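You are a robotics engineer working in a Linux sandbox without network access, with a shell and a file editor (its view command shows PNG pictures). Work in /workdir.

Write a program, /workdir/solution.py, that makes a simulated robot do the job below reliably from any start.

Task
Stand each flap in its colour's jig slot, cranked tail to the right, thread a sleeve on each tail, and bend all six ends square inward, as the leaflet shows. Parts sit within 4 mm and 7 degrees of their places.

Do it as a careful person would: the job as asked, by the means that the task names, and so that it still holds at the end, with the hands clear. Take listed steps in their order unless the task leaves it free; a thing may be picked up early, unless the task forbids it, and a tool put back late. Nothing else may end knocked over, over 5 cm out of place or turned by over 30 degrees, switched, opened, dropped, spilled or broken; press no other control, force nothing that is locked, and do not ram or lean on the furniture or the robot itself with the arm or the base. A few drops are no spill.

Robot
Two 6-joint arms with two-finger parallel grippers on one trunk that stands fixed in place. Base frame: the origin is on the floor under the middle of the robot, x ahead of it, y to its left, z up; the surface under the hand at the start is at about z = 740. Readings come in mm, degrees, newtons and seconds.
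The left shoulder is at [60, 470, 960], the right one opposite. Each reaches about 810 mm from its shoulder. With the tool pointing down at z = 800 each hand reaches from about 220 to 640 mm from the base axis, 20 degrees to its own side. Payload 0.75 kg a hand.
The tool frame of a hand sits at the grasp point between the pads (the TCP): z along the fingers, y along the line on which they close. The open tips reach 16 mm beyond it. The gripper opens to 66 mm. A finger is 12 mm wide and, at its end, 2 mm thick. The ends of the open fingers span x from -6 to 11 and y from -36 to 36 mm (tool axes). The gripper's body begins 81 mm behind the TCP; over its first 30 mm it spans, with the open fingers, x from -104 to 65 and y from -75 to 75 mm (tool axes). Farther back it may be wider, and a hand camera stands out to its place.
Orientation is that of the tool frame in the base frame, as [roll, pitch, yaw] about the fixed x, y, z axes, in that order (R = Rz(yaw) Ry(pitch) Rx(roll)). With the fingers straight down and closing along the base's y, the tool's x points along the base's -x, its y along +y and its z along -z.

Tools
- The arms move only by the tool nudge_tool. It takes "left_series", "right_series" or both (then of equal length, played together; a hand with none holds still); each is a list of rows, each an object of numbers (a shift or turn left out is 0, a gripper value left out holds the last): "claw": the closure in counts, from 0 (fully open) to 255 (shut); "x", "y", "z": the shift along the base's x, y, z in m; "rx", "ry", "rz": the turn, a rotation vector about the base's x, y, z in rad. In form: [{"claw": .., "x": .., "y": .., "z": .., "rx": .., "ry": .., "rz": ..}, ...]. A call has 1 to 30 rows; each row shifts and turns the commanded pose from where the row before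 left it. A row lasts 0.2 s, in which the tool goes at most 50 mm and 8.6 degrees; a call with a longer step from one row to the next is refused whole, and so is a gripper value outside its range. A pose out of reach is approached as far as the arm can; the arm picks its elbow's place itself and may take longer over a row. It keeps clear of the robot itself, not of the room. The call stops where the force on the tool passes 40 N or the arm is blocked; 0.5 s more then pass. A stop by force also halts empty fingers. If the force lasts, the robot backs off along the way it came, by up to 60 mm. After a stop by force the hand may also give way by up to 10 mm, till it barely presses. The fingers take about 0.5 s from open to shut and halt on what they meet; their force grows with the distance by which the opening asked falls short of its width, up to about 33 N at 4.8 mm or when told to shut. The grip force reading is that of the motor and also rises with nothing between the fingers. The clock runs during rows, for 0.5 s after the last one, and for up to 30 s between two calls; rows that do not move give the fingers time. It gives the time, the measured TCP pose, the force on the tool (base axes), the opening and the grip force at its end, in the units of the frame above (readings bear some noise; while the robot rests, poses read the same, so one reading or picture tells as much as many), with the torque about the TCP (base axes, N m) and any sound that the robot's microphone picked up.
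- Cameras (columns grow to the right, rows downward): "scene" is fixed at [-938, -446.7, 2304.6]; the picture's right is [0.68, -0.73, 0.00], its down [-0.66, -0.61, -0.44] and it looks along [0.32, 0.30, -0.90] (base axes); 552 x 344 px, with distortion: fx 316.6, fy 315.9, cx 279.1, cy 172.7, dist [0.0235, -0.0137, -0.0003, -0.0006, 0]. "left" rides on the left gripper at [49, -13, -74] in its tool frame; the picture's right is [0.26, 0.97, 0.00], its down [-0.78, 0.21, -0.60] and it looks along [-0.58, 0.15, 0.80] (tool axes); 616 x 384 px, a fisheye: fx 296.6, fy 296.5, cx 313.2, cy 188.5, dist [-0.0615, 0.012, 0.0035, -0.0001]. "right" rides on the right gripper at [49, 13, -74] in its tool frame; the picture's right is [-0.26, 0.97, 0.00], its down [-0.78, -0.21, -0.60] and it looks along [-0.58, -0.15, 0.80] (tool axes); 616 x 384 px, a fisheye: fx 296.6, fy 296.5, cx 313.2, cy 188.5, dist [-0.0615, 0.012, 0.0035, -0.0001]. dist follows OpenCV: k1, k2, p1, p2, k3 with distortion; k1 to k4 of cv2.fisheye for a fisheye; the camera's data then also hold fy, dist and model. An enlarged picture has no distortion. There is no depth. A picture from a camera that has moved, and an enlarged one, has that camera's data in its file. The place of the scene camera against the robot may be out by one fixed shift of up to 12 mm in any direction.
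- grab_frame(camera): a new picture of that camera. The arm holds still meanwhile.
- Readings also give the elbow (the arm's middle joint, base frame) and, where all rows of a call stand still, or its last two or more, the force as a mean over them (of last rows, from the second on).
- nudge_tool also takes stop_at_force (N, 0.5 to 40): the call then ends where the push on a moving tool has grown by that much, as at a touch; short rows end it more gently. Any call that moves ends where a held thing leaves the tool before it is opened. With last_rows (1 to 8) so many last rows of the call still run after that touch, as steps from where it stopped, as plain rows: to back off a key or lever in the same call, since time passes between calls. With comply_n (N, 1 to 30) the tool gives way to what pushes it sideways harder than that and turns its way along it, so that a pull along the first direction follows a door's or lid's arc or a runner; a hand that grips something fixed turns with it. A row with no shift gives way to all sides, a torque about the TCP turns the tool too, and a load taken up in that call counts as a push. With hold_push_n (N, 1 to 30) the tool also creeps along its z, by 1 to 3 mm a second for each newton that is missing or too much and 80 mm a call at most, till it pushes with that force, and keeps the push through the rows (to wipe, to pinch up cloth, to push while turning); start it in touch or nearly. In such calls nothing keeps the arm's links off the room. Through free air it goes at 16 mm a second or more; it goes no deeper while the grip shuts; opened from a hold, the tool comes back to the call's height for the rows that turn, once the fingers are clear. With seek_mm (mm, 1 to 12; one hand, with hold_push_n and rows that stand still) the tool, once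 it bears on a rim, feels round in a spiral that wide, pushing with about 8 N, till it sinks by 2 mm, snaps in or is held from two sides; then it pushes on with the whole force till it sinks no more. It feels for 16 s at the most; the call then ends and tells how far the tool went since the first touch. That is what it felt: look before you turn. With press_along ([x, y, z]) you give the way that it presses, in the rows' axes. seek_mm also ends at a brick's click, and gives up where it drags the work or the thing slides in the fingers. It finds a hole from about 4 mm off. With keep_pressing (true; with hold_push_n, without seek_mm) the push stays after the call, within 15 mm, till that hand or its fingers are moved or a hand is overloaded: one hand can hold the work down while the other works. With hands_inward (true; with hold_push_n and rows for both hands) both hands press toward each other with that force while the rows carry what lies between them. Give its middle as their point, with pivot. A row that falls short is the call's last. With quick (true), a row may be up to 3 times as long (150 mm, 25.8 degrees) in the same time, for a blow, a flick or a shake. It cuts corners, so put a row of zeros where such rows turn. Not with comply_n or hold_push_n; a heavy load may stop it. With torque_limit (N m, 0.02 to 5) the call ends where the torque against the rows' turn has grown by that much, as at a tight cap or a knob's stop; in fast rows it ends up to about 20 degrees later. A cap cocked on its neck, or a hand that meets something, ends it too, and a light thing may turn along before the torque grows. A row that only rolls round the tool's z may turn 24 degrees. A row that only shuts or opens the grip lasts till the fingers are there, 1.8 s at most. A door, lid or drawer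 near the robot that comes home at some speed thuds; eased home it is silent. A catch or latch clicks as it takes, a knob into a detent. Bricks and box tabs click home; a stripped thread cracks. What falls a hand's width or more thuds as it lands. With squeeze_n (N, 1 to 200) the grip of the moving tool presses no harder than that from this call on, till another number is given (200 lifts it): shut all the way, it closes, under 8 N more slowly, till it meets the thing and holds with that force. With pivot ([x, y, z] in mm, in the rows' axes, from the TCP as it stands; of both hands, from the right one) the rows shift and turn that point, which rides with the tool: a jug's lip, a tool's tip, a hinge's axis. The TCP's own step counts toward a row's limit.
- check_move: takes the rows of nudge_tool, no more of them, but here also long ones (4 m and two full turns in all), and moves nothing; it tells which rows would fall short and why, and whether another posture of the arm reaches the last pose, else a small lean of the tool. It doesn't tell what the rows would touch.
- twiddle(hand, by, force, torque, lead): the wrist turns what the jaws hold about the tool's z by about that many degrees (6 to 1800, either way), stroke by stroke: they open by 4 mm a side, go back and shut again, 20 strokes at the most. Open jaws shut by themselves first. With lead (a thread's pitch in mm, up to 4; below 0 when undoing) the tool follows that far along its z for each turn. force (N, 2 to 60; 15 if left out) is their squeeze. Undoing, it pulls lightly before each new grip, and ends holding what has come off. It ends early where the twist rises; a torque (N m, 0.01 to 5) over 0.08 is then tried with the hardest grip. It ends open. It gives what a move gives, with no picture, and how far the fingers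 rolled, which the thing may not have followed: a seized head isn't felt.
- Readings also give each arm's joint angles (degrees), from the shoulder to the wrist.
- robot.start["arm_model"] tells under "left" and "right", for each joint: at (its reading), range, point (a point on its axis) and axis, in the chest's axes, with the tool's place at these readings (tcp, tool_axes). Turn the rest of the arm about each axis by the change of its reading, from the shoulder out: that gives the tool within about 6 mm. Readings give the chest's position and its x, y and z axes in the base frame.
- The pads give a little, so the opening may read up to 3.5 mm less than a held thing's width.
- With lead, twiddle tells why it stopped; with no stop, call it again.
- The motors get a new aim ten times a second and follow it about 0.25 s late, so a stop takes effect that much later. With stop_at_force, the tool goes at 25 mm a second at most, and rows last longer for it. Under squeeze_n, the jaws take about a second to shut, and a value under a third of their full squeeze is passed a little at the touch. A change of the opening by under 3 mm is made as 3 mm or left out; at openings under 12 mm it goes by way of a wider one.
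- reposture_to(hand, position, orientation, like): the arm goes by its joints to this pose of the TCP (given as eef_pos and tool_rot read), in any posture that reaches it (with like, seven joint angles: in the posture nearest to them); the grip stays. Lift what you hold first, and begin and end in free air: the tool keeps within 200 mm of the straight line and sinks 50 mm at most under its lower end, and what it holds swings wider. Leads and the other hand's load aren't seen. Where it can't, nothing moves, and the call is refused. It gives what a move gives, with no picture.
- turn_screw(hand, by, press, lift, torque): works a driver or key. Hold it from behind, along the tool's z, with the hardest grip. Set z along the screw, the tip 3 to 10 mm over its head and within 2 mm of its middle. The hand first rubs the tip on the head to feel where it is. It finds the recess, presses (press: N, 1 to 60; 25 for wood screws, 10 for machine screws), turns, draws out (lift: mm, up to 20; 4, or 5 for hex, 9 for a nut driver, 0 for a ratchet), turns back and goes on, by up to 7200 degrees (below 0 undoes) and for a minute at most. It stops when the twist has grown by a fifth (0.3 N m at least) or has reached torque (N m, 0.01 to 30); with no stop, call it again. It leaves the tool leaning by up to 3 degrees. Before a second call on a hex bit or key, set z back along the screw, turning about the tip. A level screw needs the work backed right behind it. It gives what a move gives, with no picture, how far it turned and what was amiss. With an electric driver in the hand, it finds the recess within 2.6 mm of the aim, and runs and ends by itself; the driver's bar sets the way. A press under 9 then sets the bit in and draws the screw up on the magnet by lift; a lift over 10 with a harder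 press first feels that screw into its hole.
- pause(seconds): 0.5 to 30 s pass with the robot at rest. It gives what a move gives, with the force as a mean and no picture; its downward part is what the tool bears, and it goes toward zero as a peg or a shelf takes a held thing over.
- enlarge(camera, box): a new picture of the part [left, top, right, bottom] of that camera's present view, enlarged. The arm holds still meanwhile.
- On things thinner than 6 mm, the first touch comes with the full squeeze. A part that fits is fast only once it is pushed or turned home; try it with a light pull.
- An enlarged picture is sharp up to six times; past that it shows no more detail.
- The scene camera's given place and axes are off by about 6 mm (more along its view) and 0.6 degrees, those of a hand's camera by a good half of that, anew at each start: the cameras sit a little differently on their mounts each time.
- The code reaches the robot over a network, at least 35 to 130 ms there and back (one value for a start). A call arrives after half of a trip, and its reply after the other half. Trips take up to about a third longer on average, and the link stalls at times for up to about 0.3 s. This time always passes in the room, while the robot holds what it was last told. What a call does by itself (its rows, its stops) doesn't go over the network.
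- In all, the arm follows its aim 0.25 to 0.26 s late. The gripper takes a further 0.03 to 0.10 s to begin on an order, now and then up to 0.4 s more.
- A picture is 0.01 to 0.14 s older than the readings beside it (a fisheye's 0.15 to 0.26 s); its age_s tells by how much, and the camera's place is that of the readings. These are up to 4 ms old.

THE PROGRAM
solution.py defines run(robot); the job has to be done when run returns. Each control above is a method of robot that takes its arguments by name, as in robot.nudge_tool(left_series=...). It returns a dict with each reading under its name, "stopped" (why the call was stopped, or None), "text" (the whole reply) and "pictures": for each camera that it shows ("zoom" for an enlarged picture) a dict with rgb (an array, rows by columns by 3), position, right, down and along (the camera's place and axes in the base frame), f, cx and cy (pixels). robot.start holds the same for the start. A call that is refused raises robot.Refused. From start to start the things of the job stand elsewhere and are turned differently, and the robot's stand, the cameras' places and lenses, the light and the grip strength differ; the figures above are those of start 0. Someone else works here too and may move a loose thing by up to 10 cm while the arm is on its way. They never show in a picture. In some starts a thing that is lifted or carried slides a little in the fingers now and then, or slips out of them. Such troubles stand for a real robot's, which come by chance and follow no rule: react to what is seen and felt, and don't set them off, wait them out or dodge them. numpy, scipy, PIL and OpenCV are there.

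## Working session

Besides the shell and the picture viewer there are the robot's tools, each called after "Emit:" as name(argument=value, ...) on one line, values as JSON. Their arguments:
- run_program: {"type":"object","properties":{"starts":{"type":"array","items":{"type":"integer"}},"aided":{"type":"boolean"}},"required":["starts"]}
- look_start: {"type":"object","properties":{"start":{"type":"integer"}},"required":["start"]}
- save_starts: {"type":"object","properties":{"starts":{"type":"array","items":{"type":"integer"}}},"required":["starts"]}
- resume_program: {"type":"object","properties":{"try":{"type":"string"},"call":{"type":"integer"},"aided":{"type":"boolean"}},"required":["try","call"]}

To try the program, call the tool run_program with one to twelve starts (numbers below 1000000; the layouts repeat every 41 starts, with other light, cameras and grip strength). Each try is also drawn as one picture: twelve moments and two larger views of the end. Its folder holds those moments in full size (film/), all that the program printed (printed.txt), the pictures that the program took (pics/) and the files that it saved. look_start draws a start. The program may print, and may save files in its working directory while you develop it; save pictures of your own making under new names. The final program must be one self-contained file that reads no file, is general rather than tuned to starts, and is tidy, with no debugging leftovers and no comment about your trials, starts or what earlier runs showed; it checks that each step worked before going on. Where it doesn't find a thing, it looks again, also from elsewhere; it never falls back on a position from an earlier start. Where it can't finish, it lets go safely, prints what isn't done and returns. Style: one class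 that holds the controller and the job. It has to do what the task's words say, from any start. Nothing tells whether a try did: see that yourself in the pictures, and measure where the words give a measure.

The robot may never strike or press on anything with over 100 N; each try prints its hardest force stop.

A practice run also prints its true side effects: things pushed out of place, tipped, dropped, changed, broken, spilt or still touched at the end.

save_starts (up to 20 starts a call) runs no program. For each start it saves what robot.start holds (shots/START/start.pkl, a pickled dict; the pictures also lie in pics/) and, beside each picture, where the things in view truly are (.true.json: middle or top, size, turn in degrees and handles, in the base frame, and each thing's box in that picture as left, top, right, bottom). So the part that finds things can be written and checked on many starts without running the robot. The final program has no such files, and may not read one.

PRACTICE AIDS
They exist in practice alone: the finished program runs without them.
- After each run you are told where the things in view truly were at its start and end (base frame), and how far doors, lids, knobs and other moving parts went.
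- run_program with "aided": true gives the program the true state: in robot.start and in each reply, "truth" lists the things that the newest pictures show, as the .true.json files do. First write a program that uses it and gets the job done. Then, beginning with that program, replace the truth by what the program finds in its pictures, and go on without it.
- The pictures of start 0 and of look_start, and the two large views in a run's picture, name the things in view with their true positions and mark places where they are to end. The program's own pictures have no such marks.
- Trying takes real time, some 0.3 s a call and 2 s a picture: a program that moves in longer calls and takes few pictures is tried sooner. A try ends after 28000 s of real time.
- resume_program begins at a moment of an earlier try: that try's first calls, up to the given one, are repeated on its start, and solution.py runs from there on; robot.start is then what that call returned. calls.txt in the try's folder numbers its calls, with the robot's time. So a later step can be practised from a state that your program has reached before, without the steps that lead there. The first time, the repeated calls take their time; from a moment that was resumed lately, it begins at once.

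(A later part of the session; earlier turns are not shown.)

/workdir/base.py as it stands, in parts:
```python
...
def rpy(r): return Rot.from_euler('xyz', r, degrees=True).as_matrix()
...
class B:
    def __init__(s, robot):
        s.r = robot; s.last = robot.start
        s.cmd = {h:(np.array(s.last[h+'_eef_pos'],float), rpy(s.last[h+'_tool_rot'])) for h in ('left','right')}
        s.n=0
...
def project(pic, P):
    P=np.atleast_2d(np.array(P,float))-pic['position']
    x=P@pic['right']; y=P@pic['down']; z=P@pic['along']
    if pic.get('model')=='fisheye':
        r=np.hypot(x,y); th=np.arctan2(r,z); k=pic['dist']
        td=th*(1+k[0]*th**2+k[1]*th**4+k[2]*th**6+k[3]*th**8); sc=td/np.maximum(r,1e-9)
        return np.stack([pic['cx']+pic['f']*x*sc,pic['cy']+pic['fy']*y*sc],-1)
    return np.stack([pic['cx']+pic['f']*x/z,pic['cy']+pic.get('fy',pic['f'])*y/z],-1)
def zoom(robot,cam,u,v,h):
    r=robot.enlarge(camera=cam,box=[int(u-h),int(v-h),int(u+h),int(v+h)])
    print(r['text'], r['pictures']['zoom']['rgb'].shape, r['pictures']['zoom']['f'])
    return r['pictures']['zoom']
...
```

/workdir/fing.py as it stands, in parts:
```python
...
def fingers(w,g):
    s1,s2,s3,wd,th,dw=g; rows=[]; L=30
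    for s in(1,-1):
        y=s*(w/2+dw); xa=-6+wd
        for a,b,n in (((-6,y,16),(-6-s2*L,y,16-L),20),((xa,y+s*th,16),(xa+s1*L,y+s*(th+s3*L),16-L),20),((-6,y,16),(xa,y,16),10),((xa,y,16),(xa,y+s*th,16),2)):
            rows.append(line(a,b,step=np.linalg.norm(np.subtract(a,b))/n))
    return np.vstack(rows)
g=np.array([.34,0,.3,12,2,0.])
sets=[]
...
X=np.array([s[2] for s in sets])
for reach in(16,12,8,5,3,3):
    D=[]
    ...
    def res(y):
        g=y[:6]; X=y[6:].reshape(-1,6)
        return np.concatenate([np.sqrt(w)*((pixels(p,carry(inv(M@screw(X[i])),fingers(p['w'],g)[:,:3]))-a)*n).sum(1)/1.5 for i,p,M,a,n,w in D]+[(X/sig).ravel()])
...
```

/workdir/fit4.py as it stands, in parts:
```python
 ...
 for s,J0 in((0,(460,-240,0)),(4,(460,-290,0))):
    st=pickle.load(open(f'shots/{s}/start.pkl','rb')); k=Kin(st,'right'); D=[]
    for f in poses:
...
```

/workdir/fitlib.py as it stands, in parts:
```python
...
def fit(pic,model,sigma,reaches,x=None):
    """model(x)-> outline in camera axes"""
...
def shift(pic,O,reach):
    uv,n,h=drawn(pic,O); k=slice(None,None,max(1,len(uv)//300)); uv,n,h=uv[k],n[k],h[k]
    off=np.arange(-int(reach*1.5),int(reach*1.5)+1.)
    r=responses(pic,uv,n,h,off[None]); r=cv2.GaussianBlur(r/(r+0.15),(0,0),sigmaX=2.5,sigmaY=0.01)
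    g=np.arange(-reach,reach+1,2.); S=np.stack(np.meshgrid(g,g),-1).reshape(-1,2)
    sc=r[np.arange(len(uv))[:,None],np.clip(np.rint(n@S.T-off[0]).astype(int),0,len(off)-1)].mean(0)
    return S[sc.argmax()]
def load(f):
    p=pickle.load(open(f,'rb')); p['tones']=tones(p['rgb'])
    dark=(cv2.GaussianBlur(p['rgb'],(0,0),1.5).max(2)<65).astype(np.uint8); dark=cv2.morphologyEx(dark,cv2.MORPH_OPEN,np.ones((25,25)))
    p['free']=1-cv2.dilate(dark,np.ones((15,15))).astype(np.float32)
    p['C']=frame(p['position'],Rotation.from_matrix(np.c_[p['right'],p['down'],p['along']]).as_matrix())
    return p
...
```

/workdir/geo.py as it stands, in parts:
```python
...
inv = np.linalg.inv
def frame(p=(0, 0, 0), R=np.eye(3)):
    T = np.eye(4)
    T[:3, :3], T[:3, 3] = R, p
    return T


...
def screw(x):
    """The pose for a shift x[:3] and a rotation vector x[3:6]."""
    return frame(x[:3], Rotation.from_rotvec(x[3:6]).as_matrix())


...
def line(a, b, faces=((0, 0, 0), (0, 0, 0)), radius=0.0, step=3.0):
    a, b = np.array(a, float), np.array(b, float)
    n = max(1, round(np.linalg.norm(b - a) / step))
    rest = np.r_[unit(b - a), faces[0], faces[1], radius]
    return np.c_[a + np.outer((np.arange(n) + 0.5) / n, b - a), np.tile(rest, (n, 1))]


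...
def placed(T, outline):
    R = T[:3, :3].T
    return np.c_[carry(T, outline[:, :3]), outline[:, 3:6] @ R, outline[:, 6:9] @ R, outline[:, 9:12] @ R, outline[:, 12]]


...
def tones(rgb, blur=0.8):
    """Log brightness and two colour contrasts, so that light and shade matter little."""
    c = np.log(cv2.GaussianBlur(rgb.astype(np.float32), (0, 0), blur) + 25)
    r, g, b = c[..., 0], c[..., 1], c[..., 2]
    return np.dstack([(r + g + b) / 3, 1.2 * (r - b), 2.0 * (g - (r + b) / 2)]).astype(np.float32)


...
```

View /workdir/v.png

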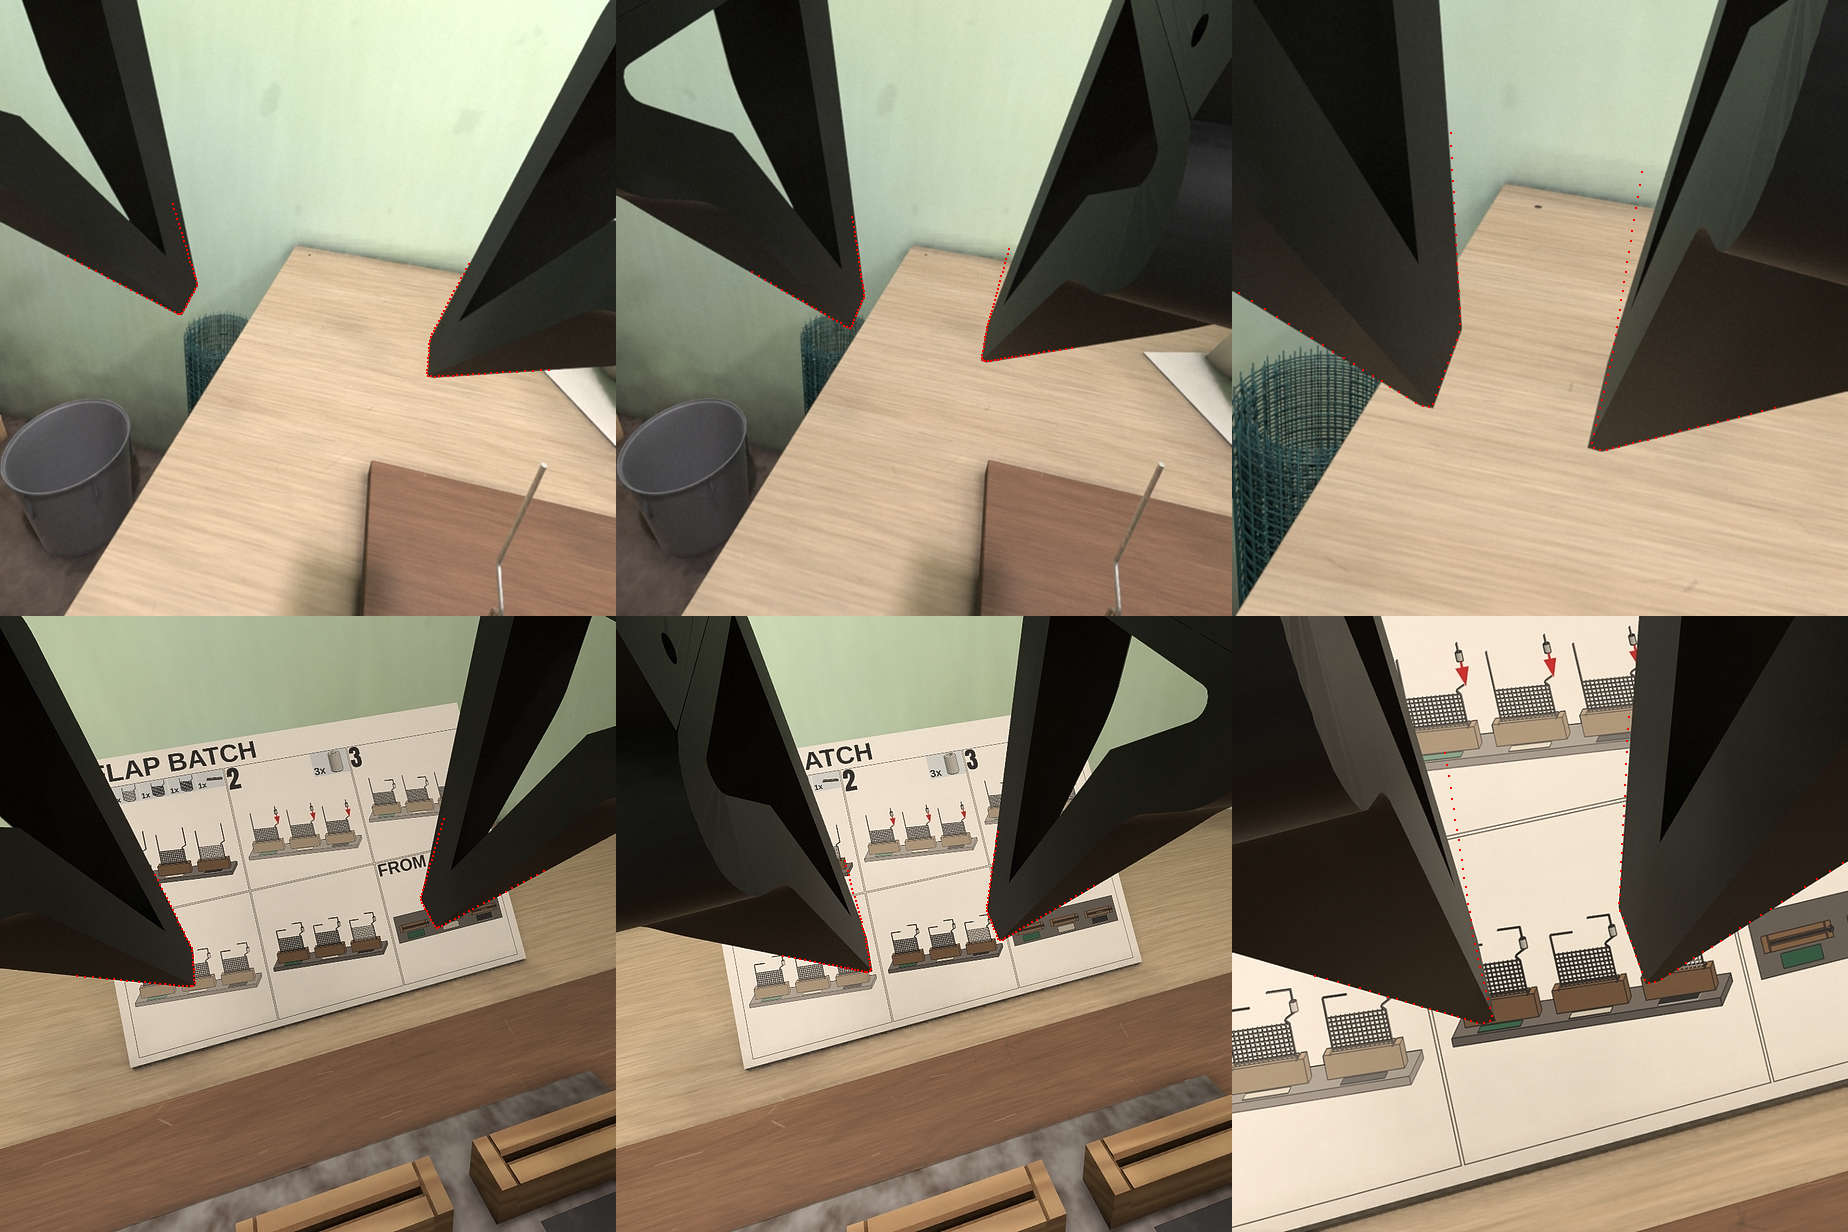

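```bash
cd /workdir; python - <<'E'
s=open('fing.py').read()
s=s.replace("s1,s2,s3,wd,th,dw=g","s1,s2,s3,wd,th,dw,s4=g").replace("(-6-s2*L,y,16-L)","(-6-s2*L,y+s*s4*L,16-L)").replace("g=np.array([.34,0,.3,12,2,0.])","g=np.array([.22,0.2,.4,11,1.5,0.,.1])")
s=s.replace("g=y[:6]; X=y[6:]","g=y[:7]; X=y[7:]").replace("(16,12,8,5,3,3)","(16,12,8,8,5,5,3,3,3)")
open('fing.py','w').write(s)
E
python fing.py
```

```text
runs/010_start0 right [array([ 48.1,  12. , -74.2]), array([ 48. ,  11.9, -74.4]), array([ 48.1,  11.8, -74.4]), array([ 47.9,  11.8, -74.5]), array([ 48. ,  11.9, -74.5])]
[  0. -22.] [ 0.692  2.865  5.148 -0.002 -0.     0.003] 0.81063724 0.5217230499857889
runs/010_start0 left [array([ 49.9, -14. , -73.9]), array([ 49.9, -14.2, -73.8]), array([ 50. , -14.2, -73.9]), array([ 49.9, -14.3, -74. ]), array([ 50.1, -14.4, -73.9])]
[  6. -26.] [-2.124  4.951  3.557 -0.001  0.    -0.003] 0.81921035 0.5096815692794514
runs/010_start3 right [array([ 47.6,  12.2, -74.3]), array([ 47.6,  12.1, -74.3]), array([ 47.7,  12.2, -74.2]), array([ 47.8,  12.2, -74.2]), array([ 47.8,  12.2, -74.3])]
[-10.  -8.] [ 2.451  1.873  0.055 -0.002  0.    -0.002] 0.8181197 0.5233220041161398
runs/010_start3 left [array([ 49. , -14.1, -73.7]), array([ 49.2, -14. , -73.9]), array([ 49.1, -14.2, -73.9]), array([ 49.2, -14.1, -73.7]), array([ 49. , -14.2, -73.5])]
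[ 4. -6.] [-1.452 -0.113  4.871 -0.    -0.    -0.001] 0.81532615 0.5103939372166902
16 [ 0.19   0.351  0.458 10.024  1.651 -0.201  0.106] 0.21950838392047867
12 [ 0.189  0.359  0.461  9.88   1.651 -0.194  0.1  ] 0.19796346036272083
8 [ 0.189  0.356  0.461  9.867  1.672 -0.193  0.099] 0.18978030077818422
8 [ 0.189  0.356  0.461  9.868  1.673 -0.193  0.099] 0.19056785767593826
5 [ 0.189  0.358  0.46   9.855  1.707 -0.195  0.099] 0.1848546193252515
5 [ 0.189  0.358  0.46   9.855  1.707 -0.196  0.099] 0.18523563428928716
3 [ 0.189  0.358  0.459  9.848  1.725 -0.196  0.099] 0.18222360391509715
3 [ 0.189  0.358  0.459  9.846  1.726 -0.197  0.099] 0.18062680732605008
3 [ 0.189  0.358  0.459  9.847  1.726 -0.197  0.099] 0.17934319160393025
[[ 1.115  3.913  6.677  0.052 -0.078 -0.001]
 [-2.002  6.263  5.236  0.308 -0.248 -0.043]
 [ 2.222  2.755  1.776 -0.036  0.29  -0.444]
 [-2.251  0.533  6.965  0.004  0.265  0.199]]
[ 40.933  11.211 -71.22 ] [ 48.103  11.965 -74.248]
[ 41.46  -13.823 -73.478] [ 49.852 -13.963 -73.933]
[ 43.863  13.514 -74.502] [ 47.594  12.203 -74.285]
[ 44.045 -15.114 -68.432] [ 49.041 -14.109 -73.713]
```

View /workdir/v.png

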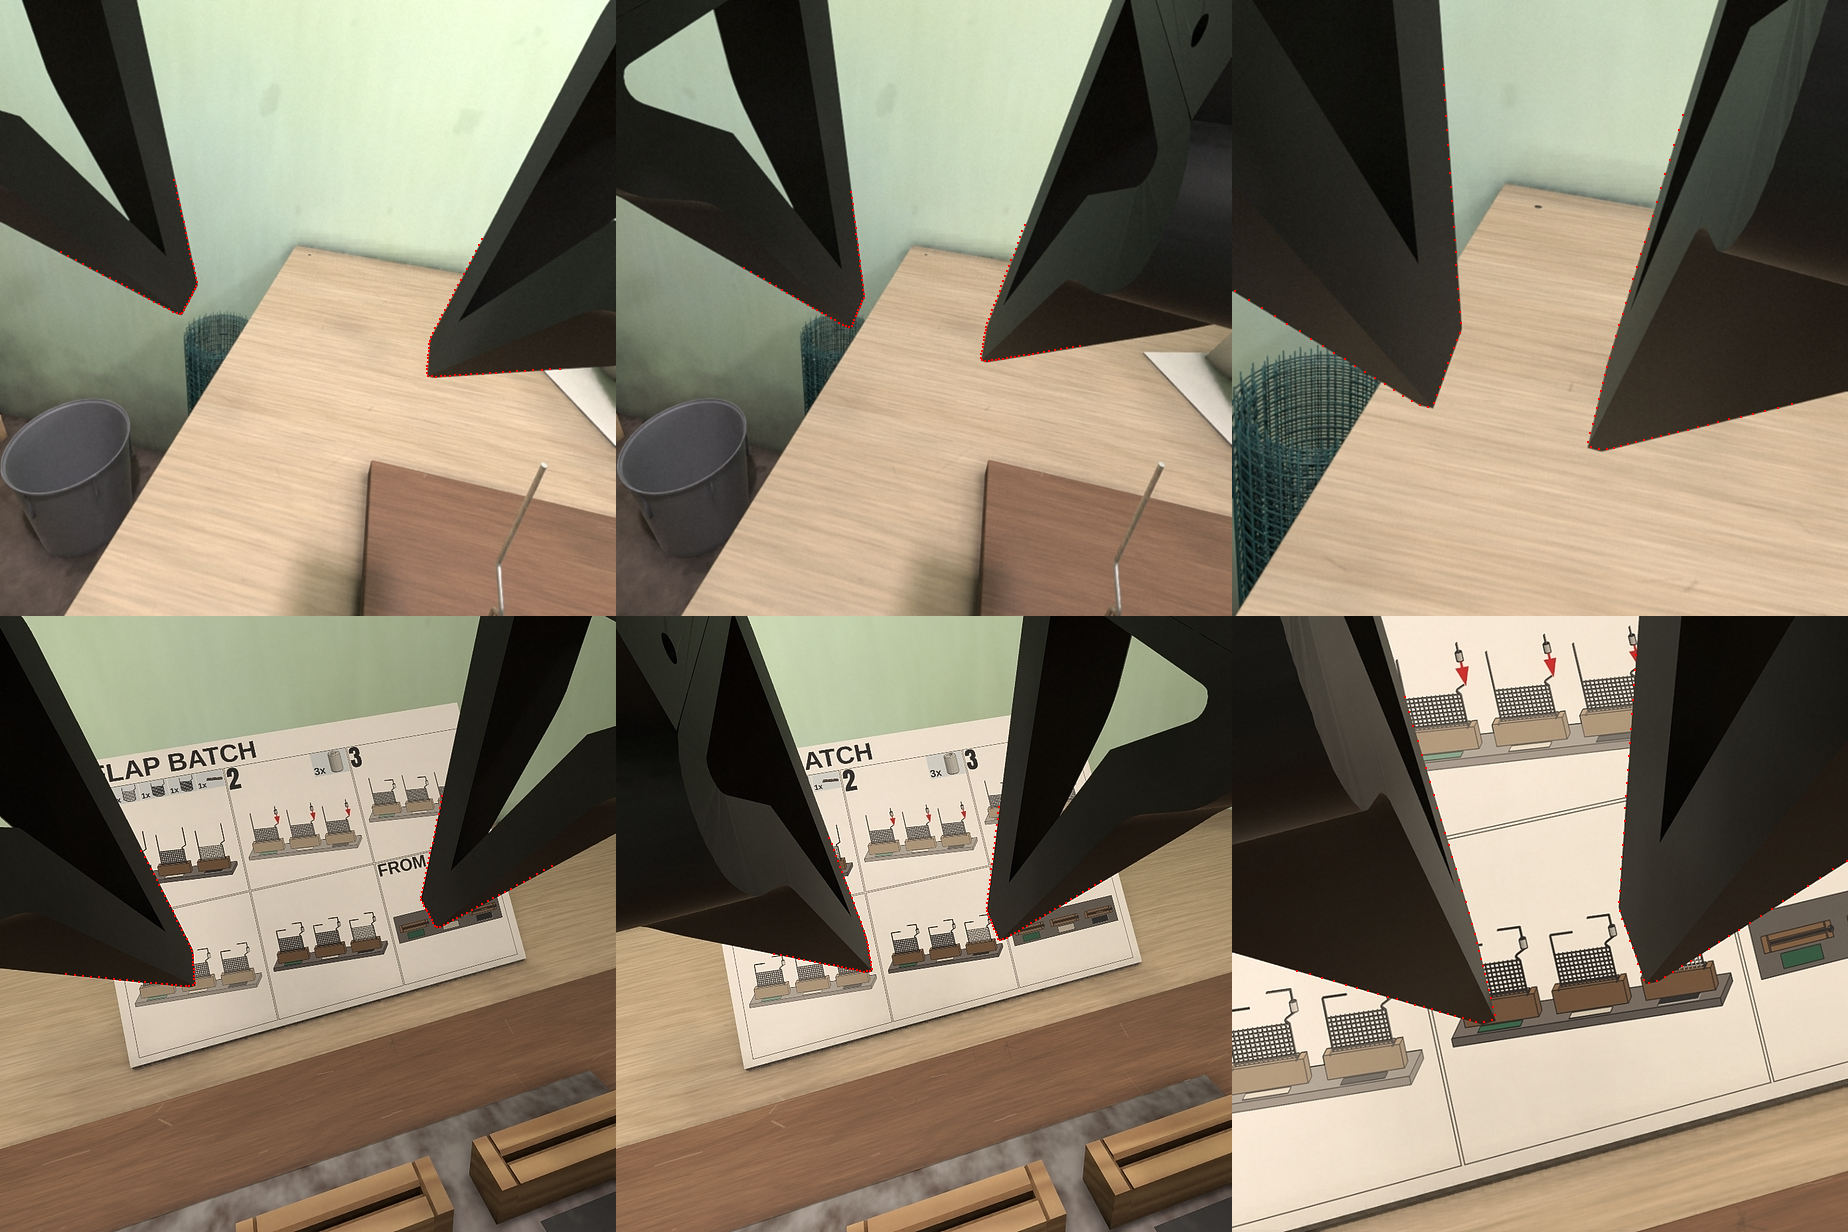

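```bash
cd /workdir; cat > fing2.py <<'E'
from fitlib import *
from kin import rpy
from base import project
np.set_printoptions(precision=3,suppress=True,linewidth=200)
def fingers(w):
    rows=[]; L=45
    for s in(1,-1):
        y=s*(w/2-.2)
        for a,b,n in (((-4.92,y,0),(-4.92-.358*L,y+s*.099*L,-L),20),((4.92,y+s*1.72,0),(4.92+.189*L,y+s*(1.72+.459*L),-L),20),((-4.92,y,0),(4.92,y,0),10),((4.92,y,0),(4.92,y+s*1.72,0),2)):
            rows.append(line(a,b,step=np.linalg.norm(np.subtract(a,b))/n))
    return np.vstack(rows)
out={'left':[],'right':[]}
for s in range(40):
    st=pickle.load(open(f'shots/{s}/start.pkl','rb'))
    for h in out:
        f=st['pictures'][h]; p=dict(f=450.,cx=307.5,cy=307.5)
        g=np.mgrid[:616,:616].reshape(2,-1).T; P=f['position']+np.outer((g[:,1]-307.5)/450,f['right'])+np.outer((g[:,0]-307.5)/450,f['down'])+f['along']
        uv=project(f,P).reshape(616,616,2).astype(np.float32); p['rgb']=cv2.remap(f['rgb'],uv[...,0],uv[...,1],cv2.INTER_CUBIC); p['tones']=tones(p['rgb'])
        C=frame(f['position'],Rotation.from_matrix(np.c_[f['right'],f['down'],f['along']]).as_matrix())
        M=inv(frame(st[h+'_eef_pos'],rpy(st[h+'_tool_rot']))@frame((3.5,0,16)))@C
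        O=fingers(66); sh=shift(p,placed(inv(M),O),40); x=np.r_[-sh*100/p['f'],0,0,0,0]
        x,H,q,rms=fit(p,lambda x:placed(inv(M@screw(x)),O),[4,4,4,.006,.006,.006],[20,14,10,8,5,3,3],x)
        out[h].append(np.r_[(M@screw(x))[:3,3],M[:3,3],x[3:]*57,q,rms])
for h,v in out.items():
    v=np.array(v); print(h,np.median(v,0),v.std(0),v.min(0),v.max(0),(v[:,:3]-v[:,3:6]).mean(0),(v[:,:3]-v[:,3:6]).std(0),sep='\n')
E
python fing2.py
```

```text
left
[ 44.87  -12.325 -89.526  45.592 -13.363 -89.508   0.007   0.058   0.011   0.838   0.252]
[2.406 2.365 2.316 1.023 1.003 0.147 0.071 0.086 0.201 0.128 0.038]
[ 40.403 -18.381 -94.743  43.65  -14.44  -89.765  -0.134  -0.218  -0.537   0.339   0.201]
[ 50.13   -8.11  -84.476  47.647 -10.941 -89.086   0.185   0.178   0.398   0.898   0.345]
[-0.198  0.6    0.048]
[2.708 2.338 2.334]
right
[ 43.922  12.553 -89.38   44.973  12.457 -90.585   0.032  -0.002  -0.069   0.84    0.238]
[2.435 2.235 3.078 0.513 0.626 0.221 0.102 0.101 0.254 0.143 0.045]
[ 39.585   8.187 -95.816  44.241  11.826 -91.176  -0.235  -0.221  -0.629   0.366   0.195]
[ 49.07   16.889 -83.521  45.916  14.011 -89.85    0.277   0.26    0.827   0.888   0.391]
[-1.051  0.094  1.215]
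[2.417 2.407 3.104]
```

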